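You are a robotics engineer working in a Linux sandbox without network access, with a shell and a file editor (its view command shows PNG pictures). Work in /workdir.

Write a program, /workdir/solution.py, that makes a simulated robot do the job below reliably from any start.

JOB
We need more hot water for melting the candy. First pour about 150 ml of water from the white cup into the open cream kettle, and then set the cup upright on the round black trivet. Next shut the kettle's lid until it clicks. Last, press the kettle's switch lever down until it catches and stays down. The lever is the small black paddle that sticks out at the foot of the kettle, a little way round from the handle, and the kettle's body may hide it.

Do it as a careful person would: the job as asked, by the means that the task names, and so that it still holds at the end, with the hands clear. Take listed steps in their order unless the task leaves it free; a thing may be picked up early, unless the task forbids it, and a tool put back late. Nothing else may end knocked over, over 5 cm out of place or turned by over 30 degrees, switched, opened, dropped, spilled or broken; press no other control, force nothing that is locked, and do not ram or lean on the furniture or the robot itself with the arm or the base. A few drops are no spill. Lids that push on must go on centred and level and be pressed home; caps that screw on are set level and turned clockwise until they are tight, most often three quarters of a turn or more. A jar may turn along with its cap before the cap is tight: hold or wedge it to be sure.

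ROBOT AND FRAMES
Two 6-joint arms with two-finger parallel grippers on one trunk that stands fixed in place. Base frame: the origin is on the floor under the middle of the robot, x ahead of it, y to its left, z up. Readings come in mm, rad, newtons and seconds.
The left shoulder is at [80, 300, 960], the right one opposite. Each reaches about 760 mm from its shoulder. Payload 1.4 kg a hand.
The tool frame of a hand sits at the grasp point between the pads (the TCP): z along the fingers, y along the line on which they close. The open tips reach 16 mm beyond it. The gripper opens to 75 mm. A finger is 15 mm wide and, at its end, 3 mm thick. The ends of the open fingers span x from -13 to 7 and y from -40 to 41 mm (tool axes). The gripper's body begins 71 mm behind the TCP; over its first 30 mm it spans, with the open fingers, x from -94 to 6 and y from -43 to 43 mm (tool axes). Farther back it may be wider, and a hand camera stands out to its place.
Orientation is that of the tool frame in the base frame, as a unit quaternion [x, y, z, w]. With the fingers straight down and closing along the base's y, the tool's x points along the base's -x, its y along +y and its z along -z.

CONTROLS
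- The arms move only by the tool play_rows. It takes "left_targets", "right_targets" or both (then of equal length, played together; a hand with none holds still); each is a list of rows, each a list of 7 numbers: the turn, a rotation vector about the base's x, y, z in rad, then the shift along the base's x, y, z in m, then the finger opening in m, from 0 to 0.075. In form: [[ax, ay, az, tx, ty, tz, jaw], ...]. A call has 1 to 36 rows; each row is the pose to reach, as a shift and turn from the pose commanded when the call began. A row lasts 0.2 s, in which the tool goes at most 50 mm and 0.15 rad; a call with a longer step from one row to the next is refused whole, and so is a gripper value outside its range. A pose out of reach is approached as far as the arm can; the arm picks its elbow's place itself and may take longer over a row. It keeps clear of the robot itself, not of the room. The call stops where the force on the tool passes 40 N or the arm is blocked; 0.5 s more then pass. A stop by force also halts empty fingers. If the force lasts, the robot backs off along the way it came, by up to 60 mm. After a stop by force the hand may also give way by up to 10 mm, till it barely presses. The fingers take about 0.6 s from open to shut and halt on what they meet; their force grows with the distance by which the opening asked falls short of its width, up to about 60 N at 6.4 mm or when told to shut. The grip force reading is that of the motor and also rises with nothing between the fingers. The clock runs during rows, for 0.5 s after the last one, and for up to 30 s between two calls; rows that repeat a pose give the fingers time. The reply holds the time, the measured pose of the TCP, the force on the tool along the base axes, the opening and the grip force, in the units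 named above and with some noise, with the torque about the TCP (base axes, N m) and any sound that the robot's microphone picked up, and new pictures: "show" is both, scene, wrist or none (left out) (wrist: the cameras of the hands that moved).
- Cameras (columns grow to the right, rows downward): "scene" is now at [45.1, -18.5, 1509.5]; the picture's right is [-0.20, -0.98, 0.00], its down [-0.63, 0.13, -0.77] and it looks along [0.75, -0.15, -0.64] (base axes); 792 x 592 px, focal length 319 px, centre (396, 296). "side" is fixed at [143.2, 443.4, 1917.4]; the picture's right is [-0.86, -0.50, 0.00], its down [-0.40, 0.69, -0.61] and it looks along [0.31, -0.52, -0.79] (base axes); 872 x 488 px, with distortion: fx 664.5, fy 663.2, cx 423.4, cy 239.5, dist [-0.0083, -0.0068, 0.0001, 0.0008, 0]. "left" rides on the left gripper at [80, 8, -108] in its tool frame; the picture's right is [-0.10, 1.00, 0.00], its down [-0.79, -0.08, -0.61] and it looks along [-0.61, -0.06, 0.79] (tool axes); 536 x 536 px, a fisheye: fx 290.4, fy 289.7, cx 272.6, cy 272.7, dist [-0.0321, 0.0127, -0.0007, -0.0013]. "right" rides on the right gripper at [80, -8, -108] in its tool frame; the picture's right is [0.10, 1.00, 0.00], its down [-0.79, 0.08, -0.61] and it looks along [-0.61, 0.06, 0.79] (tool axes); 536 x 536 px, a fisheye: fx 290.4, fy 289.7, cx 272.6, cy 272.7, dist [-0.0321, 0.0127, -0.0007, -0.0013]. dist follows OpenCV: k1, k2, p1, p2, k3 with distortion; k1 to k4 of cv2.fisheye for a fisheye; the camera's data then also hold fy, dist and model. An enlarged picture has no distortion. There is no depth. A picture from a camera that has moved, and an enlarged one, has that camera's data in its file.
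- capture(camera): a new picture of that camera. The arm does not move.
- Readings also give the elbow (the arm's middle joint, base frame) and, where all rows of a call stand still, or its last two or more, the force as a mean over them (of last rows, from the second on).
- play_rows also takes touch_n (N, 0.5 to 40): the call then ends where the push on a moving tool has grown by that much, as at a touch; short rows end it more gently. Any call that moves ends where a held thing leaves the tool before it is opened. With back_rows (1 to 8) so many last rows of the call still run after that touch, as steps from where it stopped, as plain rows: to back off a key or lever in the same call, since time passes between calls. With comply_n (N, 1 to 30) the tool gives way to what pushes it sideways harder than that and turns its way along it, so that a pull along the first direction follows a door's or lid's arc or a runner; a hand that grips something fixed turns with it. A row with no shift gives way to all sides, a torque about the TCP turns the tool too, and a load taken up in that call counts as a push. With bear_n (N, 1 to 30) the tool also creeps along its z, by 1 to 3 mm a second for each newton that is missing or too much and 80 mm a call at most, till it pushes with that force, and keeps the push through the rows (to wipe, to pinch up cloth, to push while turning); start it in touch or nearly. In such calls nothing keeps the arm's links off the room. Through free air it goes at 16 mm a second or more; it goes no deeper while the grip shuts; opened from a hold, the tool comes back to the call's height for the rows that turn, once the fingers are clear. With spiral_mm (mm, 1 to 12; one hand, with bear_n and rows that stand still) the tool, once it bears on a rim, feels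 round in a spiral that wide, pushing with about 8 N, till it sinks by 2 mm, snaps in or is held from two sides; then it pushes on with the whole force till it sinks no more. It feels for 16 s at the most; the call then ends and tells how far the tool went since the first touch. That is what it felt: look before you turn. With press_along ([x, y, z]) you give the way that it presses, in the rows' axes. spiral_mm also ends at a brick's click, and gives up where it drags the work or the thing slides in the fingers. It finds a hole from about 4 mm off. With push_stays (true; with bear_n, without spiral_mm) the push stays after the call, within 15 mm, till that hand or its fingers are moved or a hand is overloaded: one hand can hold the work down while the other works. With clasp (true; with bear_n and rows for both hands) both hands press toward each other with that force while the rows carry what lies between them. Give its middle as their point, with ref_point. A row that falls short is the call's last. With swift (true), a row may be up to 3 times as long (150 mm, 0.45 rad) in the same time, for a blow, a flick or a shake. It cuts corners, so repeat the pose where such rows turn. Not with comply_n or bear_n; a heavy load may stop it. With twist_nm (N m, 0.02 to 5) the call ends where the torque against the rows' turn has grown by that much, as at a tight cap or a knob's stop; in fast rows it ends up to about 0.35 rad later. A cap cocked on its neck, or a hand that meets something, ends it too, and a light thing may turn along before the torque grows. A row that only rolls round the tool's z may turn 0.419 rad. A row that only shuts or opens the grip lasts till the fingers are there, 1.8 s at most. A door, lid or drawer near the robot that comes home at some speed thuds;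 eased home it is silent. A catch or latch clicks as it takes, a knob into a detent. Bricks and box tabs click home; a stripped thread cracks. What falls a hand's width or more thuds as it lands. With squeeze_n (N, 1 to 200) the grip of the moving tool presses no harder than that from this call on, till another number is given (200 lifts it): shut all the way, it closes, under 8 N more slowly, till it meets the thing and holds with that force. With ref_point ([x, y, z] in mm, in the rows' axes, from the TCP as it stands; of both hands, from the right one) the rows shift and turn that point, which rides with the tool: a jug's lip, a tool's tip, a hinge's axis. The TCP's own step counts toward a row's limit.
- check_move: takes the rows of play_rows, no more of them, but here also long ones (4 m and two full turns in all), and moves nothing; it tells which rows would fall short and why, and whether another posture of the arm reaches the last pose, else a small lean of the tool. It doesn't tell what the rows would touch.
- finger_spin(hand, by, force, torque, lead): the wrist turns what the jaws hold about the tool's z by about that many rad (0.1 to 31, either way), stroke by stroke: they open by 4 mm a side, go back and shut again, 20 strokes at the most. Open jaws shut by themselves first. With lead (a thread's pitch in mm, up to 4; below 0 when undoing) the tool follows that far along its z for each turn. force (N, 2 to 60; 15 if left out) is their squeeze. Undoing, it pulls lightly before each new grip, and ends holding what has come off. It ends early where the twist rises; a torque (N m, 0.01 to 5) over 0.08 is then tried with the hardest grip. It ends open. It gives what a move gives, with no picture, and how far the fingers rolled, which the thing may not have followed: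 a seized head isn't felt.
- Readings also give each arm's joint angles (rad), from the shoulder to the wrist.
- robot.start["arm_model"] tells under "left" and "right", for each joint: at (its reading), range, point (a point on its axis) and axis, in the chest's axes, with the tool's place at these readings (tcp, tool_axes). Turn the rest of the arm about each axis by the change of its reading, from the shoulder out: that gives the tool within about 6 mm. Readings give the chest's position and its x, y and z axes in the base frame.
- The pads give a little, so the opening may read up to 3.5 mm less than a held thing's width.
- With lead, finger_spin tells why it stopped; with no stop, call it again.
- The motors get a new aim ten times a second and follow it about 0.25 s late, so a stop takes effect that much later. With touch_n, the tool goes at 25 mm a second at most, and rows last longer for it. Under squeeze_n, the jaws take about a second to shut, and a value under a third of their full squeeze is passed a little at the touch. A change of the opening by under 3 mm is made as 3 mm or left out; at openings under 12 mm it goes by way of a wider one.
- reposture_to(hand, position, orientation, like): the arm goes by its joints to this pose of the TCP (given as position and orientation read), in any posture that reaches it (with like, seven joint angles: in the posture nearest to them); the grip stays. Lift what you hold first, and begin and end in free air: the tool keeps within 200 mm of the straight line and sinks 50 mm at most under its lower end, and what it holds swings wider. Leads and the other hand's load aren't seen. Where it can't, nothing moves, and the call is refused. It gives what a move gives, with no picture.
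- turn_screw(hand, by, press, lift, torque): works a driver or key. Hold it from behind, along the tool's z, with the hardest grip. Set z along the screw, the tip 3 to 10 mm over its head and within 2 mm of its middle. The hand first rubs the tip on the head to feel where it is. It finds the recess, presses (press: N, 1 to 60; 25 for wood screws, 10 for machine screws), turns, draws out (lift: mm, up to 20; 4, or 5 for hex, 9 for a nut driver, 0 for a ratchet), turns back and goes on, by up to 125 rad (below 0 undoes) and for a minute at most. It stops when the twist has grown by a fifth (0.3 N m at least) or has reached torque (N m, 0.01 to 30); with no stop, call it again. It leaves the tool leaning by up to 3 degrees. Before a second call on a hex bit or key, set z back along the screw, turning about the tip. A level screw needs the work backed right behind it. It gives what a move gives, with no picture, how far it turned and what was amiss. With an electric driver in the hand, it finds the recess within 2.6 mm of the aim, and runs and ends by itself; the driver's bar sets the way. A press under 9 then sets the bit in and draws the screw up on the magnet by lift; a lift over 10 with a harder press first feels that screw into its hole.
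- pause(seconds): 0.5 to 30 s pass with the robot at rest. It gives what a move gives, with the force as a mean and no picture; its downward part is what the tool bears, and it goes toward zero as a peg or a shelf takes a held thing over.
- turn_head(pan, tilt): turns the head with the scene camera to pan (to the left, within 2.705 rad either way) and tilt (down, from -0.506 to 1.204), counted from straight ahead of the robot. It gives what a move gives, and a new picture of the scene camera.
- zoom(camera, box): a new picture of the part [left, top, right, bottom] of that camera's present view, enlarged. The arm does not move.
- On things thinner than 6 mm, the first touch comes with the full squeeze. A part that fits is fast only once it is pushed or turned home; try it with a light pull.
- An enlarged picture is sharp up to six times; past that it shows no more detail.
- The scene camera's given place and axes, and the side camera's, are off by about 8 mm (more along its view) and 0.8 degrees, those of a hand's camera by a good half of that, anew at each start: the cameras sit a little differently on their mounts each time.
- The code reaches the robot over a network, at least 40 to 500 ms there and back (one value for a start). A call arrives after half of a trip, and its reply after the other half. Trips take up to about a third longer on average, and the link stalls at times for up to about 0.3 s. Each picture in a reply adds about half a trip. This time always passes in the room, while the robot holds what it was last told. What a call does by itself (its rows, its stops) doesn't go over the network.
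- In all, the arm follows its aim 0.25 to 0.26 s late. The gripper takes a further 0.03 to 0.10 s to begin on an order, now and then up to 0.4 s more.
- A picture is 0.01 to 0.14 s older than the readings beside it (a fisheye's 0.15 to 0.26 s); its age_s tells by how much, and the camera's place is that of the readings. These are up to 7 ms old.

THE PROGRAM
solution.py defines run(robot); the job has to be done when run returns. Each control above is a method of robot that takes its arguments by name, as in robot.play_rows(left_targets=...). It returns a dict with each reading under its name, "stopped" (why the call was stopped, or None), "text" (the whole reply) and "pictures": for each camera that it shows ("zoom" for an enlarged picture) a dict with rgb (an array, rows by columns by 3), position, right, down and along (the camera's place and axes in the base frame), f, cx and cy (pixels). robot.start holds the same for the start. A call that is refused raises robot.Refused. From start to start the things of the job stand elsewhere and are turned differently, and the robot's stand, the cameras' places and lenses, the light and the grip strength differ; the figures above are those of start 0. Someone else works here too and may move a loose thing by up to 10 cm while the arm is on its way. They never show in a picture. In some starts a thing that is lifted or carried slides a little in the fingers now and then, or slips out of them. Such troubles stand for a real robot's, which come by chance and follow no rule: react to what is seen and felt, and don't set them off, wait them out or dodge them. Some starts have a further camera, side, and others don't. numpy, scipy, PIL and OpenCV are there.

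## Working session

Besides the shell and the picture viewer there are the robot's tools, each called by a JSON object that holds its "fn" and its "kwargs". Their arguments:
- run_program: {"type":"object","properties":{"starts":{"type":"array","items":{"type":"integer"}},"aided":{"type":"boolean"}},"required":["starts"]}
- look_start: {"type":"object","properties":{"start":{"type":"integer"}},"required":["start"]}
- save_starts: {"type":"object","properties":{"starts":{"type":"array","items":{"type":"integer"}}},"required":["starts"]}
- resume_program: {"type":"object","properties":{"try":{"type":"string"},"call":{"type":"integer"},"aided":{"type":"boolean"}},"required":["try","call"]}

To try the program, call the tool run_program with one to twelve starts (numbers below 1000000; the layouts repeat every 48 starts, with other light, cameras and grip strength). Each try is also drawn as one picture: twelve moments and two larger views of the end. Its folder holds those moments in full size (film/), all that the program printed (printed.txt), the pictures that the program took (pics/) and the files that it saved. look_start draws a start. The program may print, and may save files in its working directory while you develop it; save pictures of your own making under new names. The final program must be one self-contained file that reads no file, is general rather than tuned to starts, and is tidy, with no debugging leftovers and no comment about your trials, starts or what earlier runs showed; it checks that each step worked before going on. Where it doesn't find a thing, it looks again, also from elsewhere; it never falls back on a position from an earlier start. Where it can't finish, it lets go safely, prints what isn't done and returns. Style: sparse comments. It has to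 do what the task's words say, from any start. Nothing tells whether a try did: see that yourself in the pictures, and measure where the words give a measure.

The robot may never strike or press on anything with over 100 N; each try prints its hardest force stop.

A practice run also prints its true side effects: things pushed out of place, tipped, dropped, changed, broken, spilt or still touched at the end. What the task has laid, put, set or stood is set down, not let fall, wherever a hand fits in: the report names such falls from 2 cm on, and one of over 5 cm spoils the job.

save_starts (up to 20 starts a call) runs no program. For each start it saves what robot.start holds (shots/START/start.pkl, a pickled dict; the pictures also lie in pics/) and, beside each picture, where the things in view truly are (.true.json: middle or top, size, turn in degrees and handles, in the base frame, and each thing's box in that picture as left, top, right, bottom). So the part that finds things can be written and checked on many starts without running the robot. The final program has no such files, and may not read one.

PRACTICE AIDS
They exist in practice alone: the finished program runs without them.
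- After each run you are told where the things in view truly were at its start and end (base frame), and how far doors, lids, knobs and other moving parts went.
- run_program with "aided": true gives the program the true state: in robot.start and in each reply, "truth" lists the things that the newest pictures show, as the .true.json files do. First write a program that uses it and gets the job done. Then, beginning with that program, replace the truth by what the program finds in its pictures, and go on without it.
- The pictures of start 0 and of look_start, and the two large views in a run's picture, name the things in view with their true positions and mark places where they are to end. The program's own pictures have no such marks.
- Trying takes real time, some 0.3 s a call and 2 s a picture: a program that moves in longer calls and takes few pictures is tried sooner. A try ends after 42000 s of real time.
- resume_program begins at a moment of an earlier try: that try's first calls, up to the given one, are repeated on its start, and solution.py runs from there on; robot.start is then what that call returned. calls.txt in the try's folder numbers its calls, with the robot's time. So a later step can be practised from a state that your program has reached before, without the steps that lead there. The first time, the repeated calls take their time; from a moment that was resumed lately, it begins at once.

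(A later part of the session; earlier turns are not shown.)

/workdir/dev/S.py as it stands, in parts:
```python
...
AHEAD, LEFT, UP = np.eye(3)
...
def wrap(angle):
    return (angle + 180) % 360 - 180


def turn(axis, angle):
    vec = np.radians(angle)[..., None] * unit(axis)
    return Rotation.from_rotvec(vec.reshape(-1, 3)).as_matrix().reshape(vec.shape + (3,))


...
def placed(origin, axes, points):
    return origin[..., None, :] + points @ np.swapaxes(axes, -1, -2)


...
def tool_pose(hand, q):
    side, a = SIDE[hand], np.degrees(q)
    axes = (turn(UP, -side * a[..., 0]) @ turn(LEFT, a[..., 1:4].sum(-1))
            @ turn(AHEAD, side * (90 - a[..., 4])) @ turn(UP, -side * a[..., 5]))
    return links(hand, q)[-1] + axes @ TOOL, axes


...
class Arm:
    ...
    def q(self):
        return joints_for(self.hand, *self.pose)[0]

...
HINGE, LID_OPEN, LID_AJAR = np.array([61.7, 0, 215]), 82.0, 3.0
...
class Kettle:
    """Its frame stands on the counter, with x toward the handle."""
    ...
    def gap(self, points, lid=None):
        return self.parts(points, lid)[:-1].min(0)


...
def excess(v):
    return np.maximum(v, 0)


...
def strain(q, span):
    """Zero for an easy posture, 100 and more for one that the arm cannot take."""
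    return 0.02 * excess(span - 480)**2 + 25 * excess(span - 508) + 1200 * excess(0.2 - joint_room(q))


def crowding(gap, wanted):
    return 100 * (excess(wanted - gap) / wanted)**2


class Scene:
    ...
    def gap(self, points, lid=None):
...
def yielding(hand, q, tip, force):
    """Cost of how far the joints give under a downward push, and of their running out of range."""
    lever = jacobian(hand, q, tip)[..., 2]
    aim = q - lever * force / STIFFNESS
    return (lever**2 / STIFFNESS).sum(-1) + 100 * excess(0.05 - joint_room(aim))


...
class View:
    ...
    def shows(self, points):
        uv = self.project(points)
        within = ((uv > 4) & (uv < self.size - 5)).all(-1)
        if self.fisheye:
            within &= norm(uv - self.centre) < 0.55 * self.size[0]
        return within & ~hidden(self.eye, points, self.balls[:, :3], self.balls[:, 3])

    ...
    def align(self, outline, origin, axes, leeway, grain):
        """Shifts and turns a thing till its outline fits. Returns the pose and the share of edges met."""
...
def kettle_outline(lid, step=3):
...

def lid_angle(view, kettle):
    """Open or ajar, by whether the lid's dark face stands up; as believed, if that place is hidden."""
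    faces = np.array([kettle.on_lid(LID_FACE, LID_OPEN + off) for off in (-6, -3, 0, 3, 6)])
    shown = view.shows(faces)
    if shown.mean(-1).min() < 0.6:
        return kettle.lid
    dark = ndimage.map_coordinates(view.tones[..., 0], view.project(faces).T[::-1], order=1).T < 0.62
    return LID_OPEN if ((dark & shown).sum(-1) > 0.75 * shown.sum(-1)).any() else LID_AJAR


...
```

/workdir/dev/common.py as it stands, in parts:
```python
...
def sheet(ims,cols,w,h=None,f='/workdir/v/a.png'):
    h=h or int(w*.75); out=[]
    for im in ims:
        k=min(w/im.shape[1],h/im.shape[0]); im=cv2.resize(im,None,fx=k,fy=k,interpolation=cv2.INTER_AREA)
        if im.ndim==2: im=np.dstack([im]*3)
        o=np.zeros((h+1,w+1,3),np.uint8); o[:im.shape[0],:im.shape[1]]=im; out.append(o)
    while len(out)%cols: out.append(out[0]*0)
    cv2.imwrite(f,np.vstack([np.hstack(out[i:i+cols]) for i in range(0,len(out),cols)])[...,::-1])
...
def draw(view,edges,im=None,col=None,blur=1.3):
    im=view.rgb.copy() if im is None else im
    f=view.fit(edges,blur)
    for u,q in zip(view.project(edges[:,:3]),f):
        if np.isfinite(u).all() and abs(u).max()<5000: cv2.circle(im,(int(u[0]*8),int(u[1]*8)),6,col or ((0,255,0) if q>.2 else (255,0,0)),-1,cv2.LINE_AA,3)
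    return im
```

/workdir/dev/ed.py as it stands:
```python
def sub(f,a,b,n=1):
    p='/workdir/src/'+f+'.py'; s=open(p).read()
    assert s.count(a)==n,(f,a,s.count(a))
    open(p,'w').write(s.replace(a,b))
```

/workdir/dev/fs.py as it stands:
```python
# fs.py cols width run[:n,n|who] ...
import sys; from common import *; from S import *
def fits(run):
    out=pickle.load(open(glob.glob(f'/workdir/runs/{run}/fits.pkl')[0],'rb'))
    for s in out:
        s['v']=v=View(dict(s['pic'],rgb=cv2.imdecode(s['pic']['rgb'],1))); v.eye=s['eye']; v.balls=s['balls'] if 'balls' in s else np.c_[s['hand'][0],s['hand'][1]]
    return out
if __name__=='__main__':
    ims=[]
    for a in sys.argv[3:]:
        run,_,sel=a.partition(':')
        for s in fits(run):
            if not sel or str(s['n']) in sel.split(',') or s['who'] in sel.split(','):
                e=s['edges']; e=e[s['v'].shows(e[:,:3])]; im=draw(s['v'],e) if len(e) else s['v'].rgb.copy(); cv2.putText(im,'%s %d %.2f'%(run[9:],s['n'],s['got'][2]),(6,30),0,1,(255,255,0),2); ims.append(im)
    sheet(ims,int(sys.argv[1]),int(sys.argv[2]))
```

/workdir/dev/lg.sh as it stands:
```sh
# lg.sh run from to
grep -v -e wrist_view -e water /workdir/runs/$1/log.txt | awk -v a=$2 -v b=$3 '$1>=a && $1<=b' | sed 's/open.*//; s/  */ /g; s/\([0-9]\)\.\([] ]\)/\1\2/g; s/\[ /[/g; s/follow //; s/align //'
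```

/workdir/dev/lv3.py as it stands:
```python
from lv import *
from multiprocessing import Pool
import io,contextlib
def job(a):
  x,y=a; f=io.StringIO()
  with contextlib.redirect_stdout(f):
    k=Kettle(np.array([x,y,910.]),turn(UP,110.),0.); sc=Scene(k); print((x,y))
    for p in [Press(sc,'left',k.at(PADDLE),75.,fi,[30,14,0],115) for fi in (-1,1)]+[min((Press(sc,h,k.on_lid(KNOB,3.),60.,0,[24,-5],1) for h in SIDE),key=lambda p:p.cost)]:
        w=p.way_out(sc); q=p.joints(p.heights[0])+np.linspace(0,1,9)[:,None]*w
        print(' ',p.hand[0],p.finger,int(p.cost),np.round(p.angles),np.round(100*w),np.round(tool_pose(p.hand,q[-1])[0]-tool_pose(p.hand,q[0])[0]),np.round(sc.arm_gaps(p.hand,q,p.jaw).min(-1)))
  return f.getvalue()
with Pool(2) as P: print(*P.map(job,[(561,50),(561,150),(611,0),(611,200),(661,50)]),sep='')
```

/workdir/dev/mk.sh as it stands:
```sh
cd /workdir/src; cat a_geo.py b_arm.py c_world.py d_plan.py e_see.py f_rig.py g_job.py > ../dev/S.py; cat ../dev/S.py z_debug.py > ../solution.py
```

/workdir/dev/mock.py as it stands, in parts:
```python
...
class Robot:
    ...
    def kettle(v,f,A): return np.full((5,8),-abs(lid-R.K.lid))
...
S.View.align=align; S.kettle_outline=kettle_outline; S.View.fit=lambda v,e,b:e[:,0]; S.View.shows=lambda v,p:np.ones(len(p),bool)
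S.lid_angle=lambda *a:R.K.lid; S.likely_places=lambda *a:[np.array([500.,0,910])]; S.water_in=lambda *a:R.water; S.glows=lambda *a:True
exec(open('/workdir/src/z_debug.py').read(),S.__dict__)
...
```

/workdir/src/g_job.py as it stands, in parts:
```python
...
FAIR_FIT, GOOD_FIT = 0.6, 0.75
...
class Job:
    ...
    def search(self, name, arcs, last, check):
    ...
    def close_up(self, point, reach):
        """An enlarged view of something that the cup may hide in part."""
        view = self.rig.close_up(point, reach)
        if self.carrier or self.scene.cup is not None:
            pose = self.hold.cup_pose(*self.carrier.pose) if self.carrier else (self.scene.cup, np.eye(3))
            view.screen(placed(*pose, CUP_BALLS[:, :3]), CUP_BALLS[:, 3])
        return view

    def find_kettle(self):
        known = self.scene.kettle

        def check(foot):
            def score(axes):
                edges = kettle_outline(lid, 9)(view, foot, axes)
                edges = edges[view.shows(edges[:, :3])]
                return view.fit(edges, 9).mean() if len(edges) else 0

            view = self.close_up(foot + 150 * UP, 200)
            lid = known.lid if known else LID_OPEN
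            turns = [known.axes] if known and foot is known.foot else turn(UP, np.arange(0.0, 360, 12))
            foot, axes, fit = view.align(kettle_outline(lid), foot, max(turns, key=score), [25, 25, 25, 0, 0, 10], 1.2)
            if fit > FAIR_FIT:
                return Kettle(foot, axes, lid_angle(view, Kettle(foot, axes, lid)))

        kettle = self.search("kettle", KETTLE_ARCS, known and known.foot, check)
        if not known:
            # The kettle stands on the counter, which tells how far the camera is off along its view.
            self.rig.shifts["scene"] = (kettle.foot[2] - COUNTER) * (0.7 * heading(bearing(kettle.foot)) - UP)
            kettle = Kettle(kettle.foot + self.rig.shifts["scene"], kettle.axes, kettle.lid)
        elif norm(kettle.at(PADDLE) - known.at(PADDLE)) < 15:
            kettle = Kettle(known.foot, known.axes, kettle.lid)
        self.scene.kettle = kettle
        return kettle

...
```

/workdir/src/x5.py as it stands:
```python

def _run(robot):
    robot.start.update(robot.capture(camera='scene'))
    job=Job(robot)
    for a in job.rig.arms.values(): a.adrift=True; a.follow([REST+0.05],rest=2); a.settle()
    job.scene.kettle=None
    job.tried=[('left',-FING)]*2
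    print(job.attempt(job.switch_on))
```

```bash
cd /workdir/dev && python3 - <<'E'
from ed import sub
s=open('/workdir/src/g_job.py').read()
a=s.index('            def score(axes):'); b=s.index('        kettle = self.search("kettle"')
s=s[:a]+'''            view = self.close_up(foot + 150 * UP, 200)
            guesses = [Kettle(foot, axes, lid) for axes in turn(UP, np.arange(0.0, 360, 12))
                       for lid in (LID_AJAR, LID_OPEN)] + ([Kettle(foot, known.axes, known.lid)] if known else [])
            guess = max(guesses, key=lambda kettle: likeness(view, kettle))
            foot, axes, fit = view.align(kettle_outline(guess.lid), foot, guess.axes, [25, 25, 25, 0, 0, 10], 1.2)
            if fit > FAIR_FIT:
                return Kettle(foot, axes, lid_angle(view, Kettle(foot, axes, (known or guess).lid)))

'''+s[b:]
open('/workdir/src/g_job.py','w').write(s)
sub('e_see','''def lid_angle(view, kettle):''','''def likeness(view, kettle):
    edges = kettle_outline(kettle.lid, 9)(view, kettle.foot, kettle.axes)
    return (view.fit(edges, 9) - 0.25)[view.shows(edges[:, :3])].sum() if len(edges) else 0


def lid_angle(view, kettle):''')
E
sh mk.sh; cat > t1.py <<'E'
from fs import *
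from multiprocessing import Pool
def job(run):
  run=run.split('/')[-1]; out=[]
  for s in [s for s in fits(run) if s['who']=='find_kettle'][:6]:
        Y=np.arange(0.,360,12); L=np.array([[likeness(s['v'],Kettle(s['guess'][0],A,l)) for A in turn(UP,Y)] for l in (3.,82.)]).max(0)
        y=Y[L.argmax()]; out.append('%d:%d(%.2f)'%(s['n'],y,L[abs(wrap(Y-y))>30].max()/L.max()))
  return run+' '+' '.join(out)
with Pool(2) as P: print(*P.map(job,sorted(glob.glob('/workdir/runs/02[045]_*'))),sep='\n')
E
time OMP_NUM_THREADS=1 python3 t1.py
```

```text
020_start0 4:108(0.55) 25:108(0.95) 28:108(0.98) 47:108(0.98) 51:108(0.95) 66:108(0.94)
020_start1 4:108(0.78) 21:108(0.59) 24:108(0.59) 27:108(0.61) 46:108(0.59) 50:108(0.78)
020_start10 6:108(0.66) 23:108(0.81) 27:108(0.81) 30:108(0.81) 50:108(0.77) 66:108(0.78)
020_start15 6:108(0.67)
020_start27 6:108(0.78) 23:108(0.62) 26:108(0.63) 29:108(0.66) 60:108(0.58) 64:108(0.67)
020_start8 6:108(0.59) 23:108(0.54) 42:108(0.56) 46:108(0.66) 62:108(0.66)
024_start1 4:108(0.78) 23:108(0.62) 52:108(0.62) 56:108(0.80) 72:108(0.80)
024_start10 6:108(0.66) 25:108(0.21) 55:108(0.62) 59:108(0.84) 75:108(0.86) 88:48(1.03)
024_start13 6:108(0.59) 25:108(0.56) 54:108(0.55) 58:108(0.73) 73:108(0.73)
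024_start27 6:108(0.78) 25:108(0.66) 38:108(0.65) 55:108(0.61) 83:108(0.66) 87:108(0.70)
025_start10 4:108(0.89) 8:108(0.91) 27:108(0.91) 50:108(0.91) 54:108(0.91)
real	1m16.772s
user	2m23.370s
sys	0m0.843s
```

```bash
cd /workdir/dev && python3 - <<'E'
from ed import sub
s=open('/workdir/src/g_job.py').read()
a=s.index('            view = self.close_up(foot + 150 * UP, 200)'); b=s.index('        kettle = self.search("kettle"')
s=s[:a]+'''            view, axes, fit = self.close_up(foot + 150 * UP, 200), np.zeros((3, 3)), 0
            for _ in range(2):
                guess = max((Kettle(foot, turned, lid) for turned in turn(UP, np.arange(0.0, 360, 12))
                             for lid in (LID_OPEN, LID_AJAR)), key=lambda kettle: likeness(view, kettle))
                if guess.axes[0] @ axes[0] < 0.96:
                    foot, axes, fit = view.align(kettle_outline(guess.lid), foot, guess.axes, [25] * 3 + [0, 0, 10], 1.2)
            if fit > FAIR_FIT:
                return Kettle(foot, axes, lid_angle(view, Kettle(foot, axes, known.lid if known else LID_OPEN)))

'''+s[b:]
open('/workdir/src/g_job.py','w').write(s)
E
sed -i "s/s\['guess'\]\[0\]/s['got'][0]/; s#sorted(glob.glob('/workdir/runs/02\[045\]_\*'))#['020_start0','025_start10']#" t1.py; sh mk.sh; OMP_NUM_THREADS=1 python3 t1.py; sed -i 's/^S.lid_angle=/S.likeness=lambda v,k:k.axes[0]@R.K.axes[0]; S.lid_angle=/' mock.py; python3 mock.py 0; (echo "FING=-1"; cat ../src/x5.py) >> ../solution.py
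```

```text
020_start0 4:108(0.53) 25:108(0.49) 28:108(0.49) 47:108(0.50) 51:108(0.70) 66:108(0.70)
025_start10 4:108(0.85) 8:108(0.85) 27:108(0.84) 50:108(0.83) 54:108(0.84)
0 [561  50] Done. r35 l l gap54 cup15 off15 left42 t107
```

{"fn": "resume_program", "kwargs": {"try": "024_start10", "call": 74}}

```text
start 10: the program ran to its end; ended at 282 s after 25 calls; force stops 0; side effects: none; picture: runs/026_start10/film.png
truly, at the start (base frame, mm): white cup middle [423.0, 59.0, 958.0], turned 104.0 degrees; kettle middle [600.0, 230.0, 1024.0], turned 110.0 degrees; trivet middle [464.0, -171.0, 919.0], turned 17.0 degrees; kettle lid middle [592.0, 250.0, 1182.0], turned to 82.0 degrees (shut 0.0, open 82.0); kettle switch middle [683.0, 285.0, 948.0], turned to 0.0 degrees (shut 0.0, open 14.0); oven temperature dial middle [365.0, 503.0, 816.0], turned to -0.0 degrees (shut 0.0, open 260.0); hob four zone key middle [472.0, 543.0, 916.0], slid to -0.0 (shut 0.0, open 2.0); kettle base middle [611.0, 200.0, 921.0], turned -71.0 degrees; hob three zone key middle [472.0, 583.0, 916.0], slid to -0.0 (shut 0.0, open 2.0); hob two zone key middle [472.0, 623.0, 916.0], slid to -0.0 (shut 0.0, open 2.0); hob one zone key middle [472.0, 663.0, 916.0], slid to -0.0 (shut 0.0, open 2.0); kitchen unit cupboard door middle [427.0, 95.0, 515.0], turned to 0.0 degrees (shut 0.0, open 94.0)
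truly, at the end (base frame, mm): white cup middle [461.0, -174.0, 976.0], turned 74.0 degrees; kettle middle [600.0, 230.0, 1024.0], turned 110.0 degrees; trivet middle [464.0, -171.0, 919.0], turned 17.0 degrees; kettle lid middle [609.0, 203.0, 1125.0], turned to -0.0 degrees (shut 0.0, open 82.0); kettle switch middle [682.0, 284.0, 939.0], turned to 14.0 degrees (shut 0.0, open 14.0); hob four zone key middle [472.0, 543.0, 916.0], slid to -0.0 (shut 0.0, open 2.0); oven temperature dial middle [365.0, 503.0, 816.0], turned to -0.0 degrees (shut 0.0, open 260.0); hob three zone key middle [472.0, 583.0, 916.0], slid to -0.0 (shut 0.0, open 2.0); hob two zone key middle [472.0, 623.0, 916.0], slid to -0.0 (shut 0.0, open 2.0); hob one zone key middle [472.0, 663.0, 916.0], slid to -0.0 (shut 0.0, open 2.0); hob plus key middle [472.0, 723.0, 916.0], slid to -0.0 (shut 0.0, open 2.0)
truly, parts that move: kettle lid turns from 0 (shut) to 82 (open) degrees: 82 at the start, -0 to 82 on the way, -0 at the end; kettle switch turns from 0 (shut) to 14 (open) degrees: 0 at the start, 0 to 14 on the way, 14 at the end; oven temperature dial turns from 0 (shut) to 260 (open) degrees: -0 at the start, -0 to -0 on the way, -0 at the end; hob four zone key slides from 0 (shut) to 2 (open) mm: -0 at the start, -0 to -0 on the way, -0 at the end; hob three zone key slides from 0 (shut) to 2 (open) mm: -0 at the start, -0 to -0 on the way, -0 at the end; hob two zone key slides from 0 (shut) to 2 (open) mm: -0 at the start, -0 to -0 on the way, -0 at the end; hob one zone key slides from 0 (shut) to 2 (open) mm: -0 at the start, -0 to -0 on the way, -0 at the end; kitchen unit cupboard door turns from 0 (shut) to 94 (open) degrees: 0 at the start, 0 to 0 on the way, 0 at the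 end
True
l:click6N lit t282
```

```bash
cd /workdir/dev && sh lg.sh 026_start10 4 48 | grep -v "plan right"; sh mk.sh; (echo "FING=1"; cat ../src/x5.py) >> ../solution.py
```

```text
 4 find_kettle 0.85 [617 195 900] d [9 3 -10] tilt 0.0>0.0 yaw 108 
 4 press plan left 54 [-59 13 41]
 4 press plan left 56 [-62 0 -68]
 5 left travel [732 398 1051] err [2 -2 5] F [0 0 0] [-12 -4 -3] o 74.9
 6 kettle_from 0.86 [613 194 905] d [3 1 -5] tilt 0.0>1.7 yaw 109 
 6 press plan left 57 [-60 11 41]
 7 left creep [733 385 1041] err [2 1 -1] F [0 0 0] [-1 0 0] o 74.9
 8 left creep [731 371 1033] err [2 0 -1] F [0 0 0] [3 1 1] o 74.9
 9 left creep [729 358 1022] err [2 -0 -4] F [0 0 0] [9 4 -0] o 74.9
 10 left creep [725 344 1018] err [1 -1 1] F [0 0 0] [5 1 0] o 74.9
 11 kettle_from 0.84 [613 192 905] d [-0 -2 -1] tilt 1.7>2.0 yaw 109 
 11 press plan left 59 [-60 11 41]
 12 left creep [722 328 1011] err [-1 -0 -1] F [0 0 0] [1 0 -1] o 74.9
 13 left creep [718 312 1013] err [-0 -0 7] F [0 0 0] [-12 -4 -2] o 74.9
 14 left creep [714 296 994] err [-0 -1 -7] F [0 0 0] [5 2 0] o 74.9
 15 kettle_from 0.80 [614 195 905] d [1 3 0] tilt 2.0>1.8 yaw 110 
 16 left creep [714 299 997] err [0 -0 3] F [0 0 0] [-16 -5 -2] o 74.9
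 17 left creep [714 298 980] err [-0 -1 1] F [0 0 0] [-10 -3 -0] o 74.9
 18 left press [714 298 977] err [-0 0 -3] F [0 0 3] [-12 -4 1] o 74.9
 19 !! None heard: click
 19 left press [712 298 968] err [-2 0 -12] F [0 0 6] [6 3 5] o 74.9
 20 left press [714 299 973] err [-0 1 -7] F [0 0 1] [-4 -1 -2] o 74.9
 21 left switch_on [715 299 1015] err [0 0 11] F [0 0 0] [-1 -0 0] o 74.9
 23 left withdraw [731 397 1057] err [-1 -1 6] F [0 0 0] [-11 -5 -4] o 74.9
 24 left travel [255 479 1076] err [1 -1 2] F [0 0 0] [2 0 2] o 74.9
```

{"fn": "resume_program", "kwargs": {"try": "024_start10", "call": 74}}

```text
start 10: the program ran to its end; ended at 280 s after 24 calls; force stops 0; side effects: none; picture: runs/027_start10/film.png
truly, at the start (base frame, mm): white cup middle [423.0, 59.0, 958.0], turned 104.0 degrees; kettle middle [600.0, 230.0, 1024.0], turned 110.0 degrees; trivet middle [464.0, -171.0, 919.0], turned 17.0 degrees; kettle lid middle [592.0, 250.0, 1182.0], turned to 82.0 degrees (shut 0.0, open 82.0); kettle switch middle [683.0, 285.0, 948.0], turned to 0.0 degrees (shut 0.0, open 14.0); oven temperature dial middle [365.0, 503.0, 816.0], turned to -0.0 degrees (shut 0.0, open 260.0); hob four zone key middle [472.0, 543.0, 916.0], slid to -0.0 (shut 0.0, open 2.0); kettle base middle [611.0, 200.0, 921.0], turned -71.0 degrees; hob three zone key middle [472.0, 583.0, 916.0], slid to -0.0 (shut 0.0, open 2.0); hob two zone key middle [472.0, 623.0, 916.0], slid to -0.0 (shut 0.0, open 2.0); hob one zone key middle [472.0, 663.0, 916.0], slid to -0.0 (shut 0.0, open 2.0); kitchen unit cupboard door middle [427.0, 95.0, 515.0], turned to 0.0 degrees (shut 0.0, open 94.0)
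truly, at the end (base frame, mm): white cup middle [461.0, -174.0, 976.0], turned 74.0 degrees; kettle middle [600.0, 230.0, 1024.0], turned 110.0 degrees; trivet middle [464.0, -171.0, 919.0], turned 17.0 degrees; kettle lid middle [609.0, 203.0, 1125.0], turned to -0.0 degrees (shut 0.0, open 82.0); kettle switch middle [682.0, 284.0, 939.0], turned to 14.0 degrees (shut 0.0, open 14.0); hob four zone key middle [472.0, 543.0, 916.0], slid to -0.0 (shut 0.0, open 2.0); oven temperature dial middle [365.0, 503.0, 816.0], turned to -0.0 degrees (shut 0.0, open 260.0); hob three zone key middle [472.0, 583.0, 916.0], slid to -0.0 (shut 0.0, open 2.0); hob two zone key middle [472.0, 623.0, 916.0], slid to -0.0 (shut 0.0, open 2.0); hob one zone key middle [472.0, 663.0, 916.0], slid to -0.0 (shut 0.0, open 2.0); hob plus key middle [472.0, 723.0, 916.0], slid to -0.0 (shut 0.0, open 2.0)
truly, parts that move: kettle lid turns from 0 (shut) to 82 (open) degrees: 82 at the start, -0 to 82 on the way, -0 at the end; kettle switch turns from 0 (shut) to 14 (open) degrees: 0 at the start, 0 to 14 on the way, 14 at the end; oven temperature dial turns from 0 (shut) to 260 (open) degrees: -0 at the start, -0 to -0 on the way, -0 at the end; hob four zone key slides from 0 (shut) to 2 (open) mm: -0 at the start, -0 to -0 on the way, -0 at the end; hob three zone key slides from 0 (shut) to 2 (open) mm: -0 at the start, -0 to -0 on the way, -0 at the end; hob two zone key slides from 0 (shut) to 2 (open) mm: -0 at the start, -0 to -0 on the way, -0 at the end; hob one zone key slides from 0 (shut) to 2 (open) mm: -0 at the start, -0 to -0 on the way, -0 at the end; kitchen unit cupboard door turns from 0 (shut) to 94 (open) degrees: 0 at the start, 0 to 0 on the way, 0 at the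 end
True
l:click6N lit t280
```

{"fn": "resume_program", "kwargs": {"try": "024_start27", "call": 100}}

```text
start 27: the program ran to its end; ended at 324 s after 26 calls; force stops 0; side effects: none; picture: runs/028_start27/film.png
truly, at the start (base frame, mm): white cup middle [462.0, -26.0, 958.0], turned 175.0 degrees; kettle middle [650.0, 80.0, 1024.0], turned 110.0 degrees; trivet middle [614.0, -344.0, 919.0], turned 175.0 degrees; kettle lid middle [642.0, 100.0, 1182.0], turned to 82.0 degrees (shut 0.0, open 82.0); kettle switch middle [733.0, 135.0, 948.0], turned to 0.0 degrees (shut 0.0, open 14.0); oven temperature dial middle [415.0, 353.0, 816.0], turned to 0.0 degrees (shut 0.0, open 260.0); hob three zone key middle [522.0, 433.0, 916.0], slid to -0.0 (shut 0.0, open 2.0); hob two zone key middle [522.0, 473.0, 916.0], slid to -0.0 (shut 0.0, open 2.0); hob one zone key middle [522.0, 513.0, 916.0], slid to -0.0 (shut 0.0, open 2.0); hob plus key middle [522.0, 573.0, 916.0], slid to -0.0 (shut 0.0, open 2.0); hob minus key middle [522.0, 613.0, 916.0], slid to -0.0 (shut 0.0, open 2.0); oven mode dial middle [415.0, 693.0, 816.0], turned to -0.0 degrees (shut 0.0, open 270.0); hob power key middle [522.0, 653.0, 916.0], slid to -0.0 (shut 0.0, open 2.0); kettle base middle [661.0, 50.0, 921.0], turned -71.0 degrees; oven door middle [444.0, 523.0, 530.0], turned to -0.0 degrees (shut 0.0, open 88.0)
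truly, at the end (base frame, mm): white cup middle [620.0, -345.0, 976.0], turned 117.0 degrees; kettle middle [650.0, 80.0, 1024.0], turned 110.0 degrees; trivet middle [614.0, -344.0, 919.0], turned 175.0 degrees; kettle lid middle [659.0, 53.0, 1125.0], turned to -0.0 degrees (shut 0.0, open 82.0); kettle switch middle [732.0, 134.0, 939.0], turned to 14.0 degrees (shut 0.0, open 14.0); hob two zone key middle [522.0, 473.0, 916.0], slid to -0.0 (shut 0.0, open 2.0); hob one zone key middle [522.0, 513.0, 916.0], slid to -0.0 (shut 0.0, open 2.0); hob three zone key middle [522.0, 433.0, 916.0], slid to -0.0 (shut 0.0, open 2.0); hob four zone key middle [522.0, 393.0, 916.0], slid to -0.0 (shut 0.0, open 2.0); hob plus key middle [522.0, 573.0, 916.0], slid to -0.0 (shut 0.0, open 2.0); oven temperature dial middle [415.0, 353.0, 816.0], turned to 0.0 degrees (shut 0.0, open 260.0); hob minus key middle [522.0, 613.0, 916.0], slid to -0.0 (shut 0.0, open 2.0); hob power key middle [522.0, 653.0, 916.0], slid to -0.0 (shut 0.0, open 2.0); oven mode dial middle [415.0, 693.0, 816.0], turned to -0.0 degrees (shut 0.0, open 270.0)
truly, parts that move: kettle lid turns from 0 (shut) to 82 (open) degrees: 82 at the start, -0 to 82 on the way, -0 at the end; kettle switch turns from 0 (shut) to 14 (open) degrees: 0 at the start, 0 to 14 on the way, 14 at the end; oven temperature dial turns from 0 (shut) to 260 (open) degrees: 0 at the start, 0 to 0 on the way, 0 at the end; hob three zone key slides from 0 (shut) to 2 (open) mm: -0 at the start, -0 to -0 on the way, -0 at the end; hob two zone key slides from 0 (shut) to 2 (open) mm: -0 at the start, -0 to -0 on the way, -0 at the end; hob one zone key slides from 0 (shut) to 2 (open) mm: -0 at the start, -0 to -0 on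 the way, -0 at the end; hob plus key slides from 0 (shut) to 2 (open) mm: -0 at the start, -0 to -0 on the way, -0 at the end; hob minus key slides from 0 (shut) to 2 (open) mm: -0 at the start, -0 to -0 on the way, -0 at the end
True
l:click10N UNLIT t324
```

```bash
cd /workdir/dev && sh lg.sh 028_start27 5 48 | grep -v "plan right"; python3 - <<'E'
from fs import *
ims=[]
for r in ('026_start10','027_start10','028_start27'):
    s=[s for s in fits(r) if s['who']=='kettle_from'][-1]; e=s['edges']; ims.append(draw(s['v'],e[s['v'].shows(e[:,:3])]))
ims.append(pic(sorted(glob.glob('/workdir/runs/028_start27/pics/*left.png'))[-1])['rgb'])
sheet(ims,4,390,390)
E
```

```text
 5 left travel [711 231 1051] err [-0 1 2] F [0 0 0] [-7 -0 -0] o 74.9
 6 kettle_from 0.93 [649 54 911] d [-8 8 1] tilt 0.0>1.6 yaw 107 
 6 press plan left 83 [-47 -0 -64]
 7 left creep [712 219 1041] err [0 1 -5] F [0 0 0] [5 1 1] o 74.9
 8 left creep [712 206 1034] err [1 1 -8] F [0 0 0] [8 1 -1] o 74.9
 9 left creep [711 194 1035] err [-0 2 -2] F [0 0 0] [9 1 -1] o 74.9
 10 left creep [710 181 1028] err [-0 1 -4] F [0 0 0] [8 0 -1] o 74.9
 11 kettle_from 0.81 [656 54 908] d [7 -0 -3] tilt 1.6>2.7 yaw 108 
 11 press plan left 80 [-46 1 -64]
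 12 left creep [713 166 1030] err [-1 1 5] F [0 0 0] [-9 -0 1] o 74.9
 13 left creep [717 151 1023] err [-1 2 2] F [0 0 0] [-2 1 -0] o 74.9
 14 left creep [719 134 1020] err [-1 1 2] F [0 0 0] [-8 1 0] o 74.9
 15 kettle_from 0.81 [656 55 912] d [-0 1 3] tilt 2.7>3.1 yaw 106 
 16 left creep [722 133 1008] err [-1 2 -1] F [0 0 0] [-8 1 1] o 74.9
 17 left creep [723 132 1002] err [-0 1 8] F [0 0 0] [-0 -0 2] o 74.9
 18 left press [723 133 994] err [0 1 -8] F [0 0 3] [-6 0 3] o 74.8
 19 left press [722 133 992] err [-0 1 -10] F [0 0 6] [3 0 4] o 74.4
 20 !! None heard: click
 20 left press [722 134 980] err [-1 2 -22] F [0 0 10] [2 -1 7] o 74.4
 21 left press [722 133 990] err [-1 1 -12] F [0 0 1] [-7 1 -0] o 74.9
 22 left switch_on [723 132 1016] err [-0 1 -3] F [0 0 0] [1 0 -2] o 74.9
 24 left withdraw [710 230 1053] err [-0 -1 2] F [0 0 0] [-15 -2 -1] o 74.9
 25 left travel [252 480 1075] err [-1 -0 2] F [0 0 0] [2 0 1] o 74.9
```

View /workdir/v/a.png

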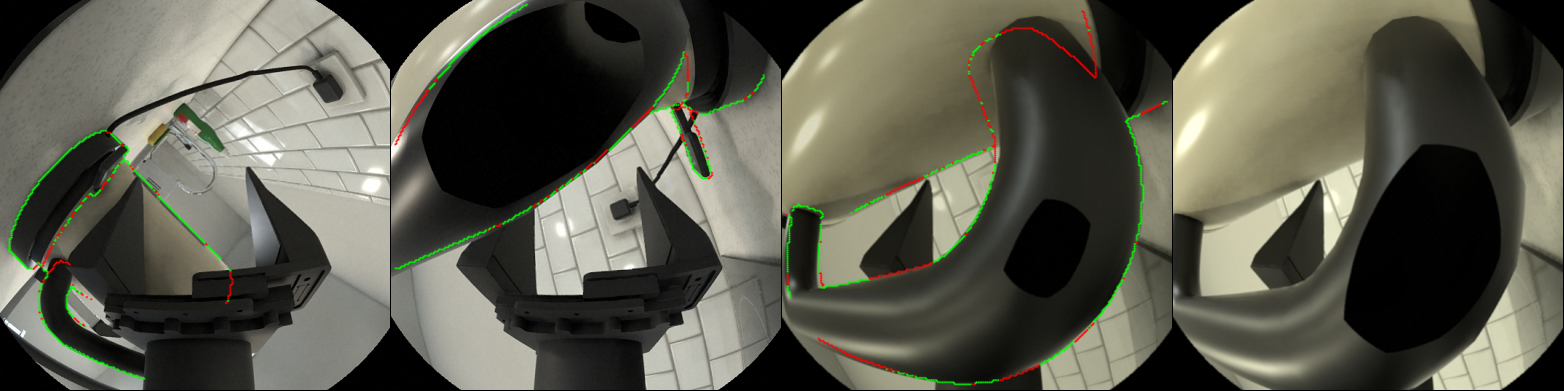

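```bash
cd /workdir/dev && python3 - <<'E'
from ed import sub
sub('d_plan','''            return (strain(q, span).max(-1) + crowding(gap, 28) + yielding(self.hand, q[:, -1], self.tip, 30)
                    + 0.05 * abs(x[:, 2]) + (0 if self.finger else 2) * excess(28 - x[:, 1]))
''','''            outlook = scene.kettle.gap(placed(*tool_pose(self.hand, q[:, 0]), CAMERA[None]))[:, 0]
            awkward = excess(55 - outlook) + 0.05 * abs(x[:, 2]) if self.finger else 2 * excess(28 - x[:, 1])
            return strain(q, span).max(-1) + crowding(gap, 28) + yielding(self.hand, q[:, -1], self.tip, 30) + awkward
''')
sub('a_geo','''TOOL = np.array([43.6, 0, 166.3])
''','''TOOL = np.array([43.6, 0, 166.3])
CAMERA = np.array([80.0, 0, -108])
''')
E
sh mk.sh; OMP_NUM_THREADS=1 python3 lv3.py | sed "s/['()]//g; s/\.//g; s/  */ /g" | cut -d']' -f1 | tr '\n' ' '; python3 mock.py 3
```

```text
561, 50  l -1 13 [-69 19 39  l 1 35 [-76 5 -74  l 0 22 [-28 25 1 561, 150  l -1 17 [-39 37 -7  l 1 49 [-67 7 -77  l 0 9 [-17 28 1 611, 0  l -1 31 [-62 15 41  l 1 69 [-65 3 -72  r 0 54 [28 17 1 611, 200  l -1 48 [-58 13 41  l 1 84 [-61 0 -68  l 0 21 [-11 25 1 661, 50  l -1 83 [-52 11 40  l 1 120 [-36 0 -71  l 0 88 [-24 11 1  3 [561  50] Done. r35 l l gap54 cup14 off14 left42 t112
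```

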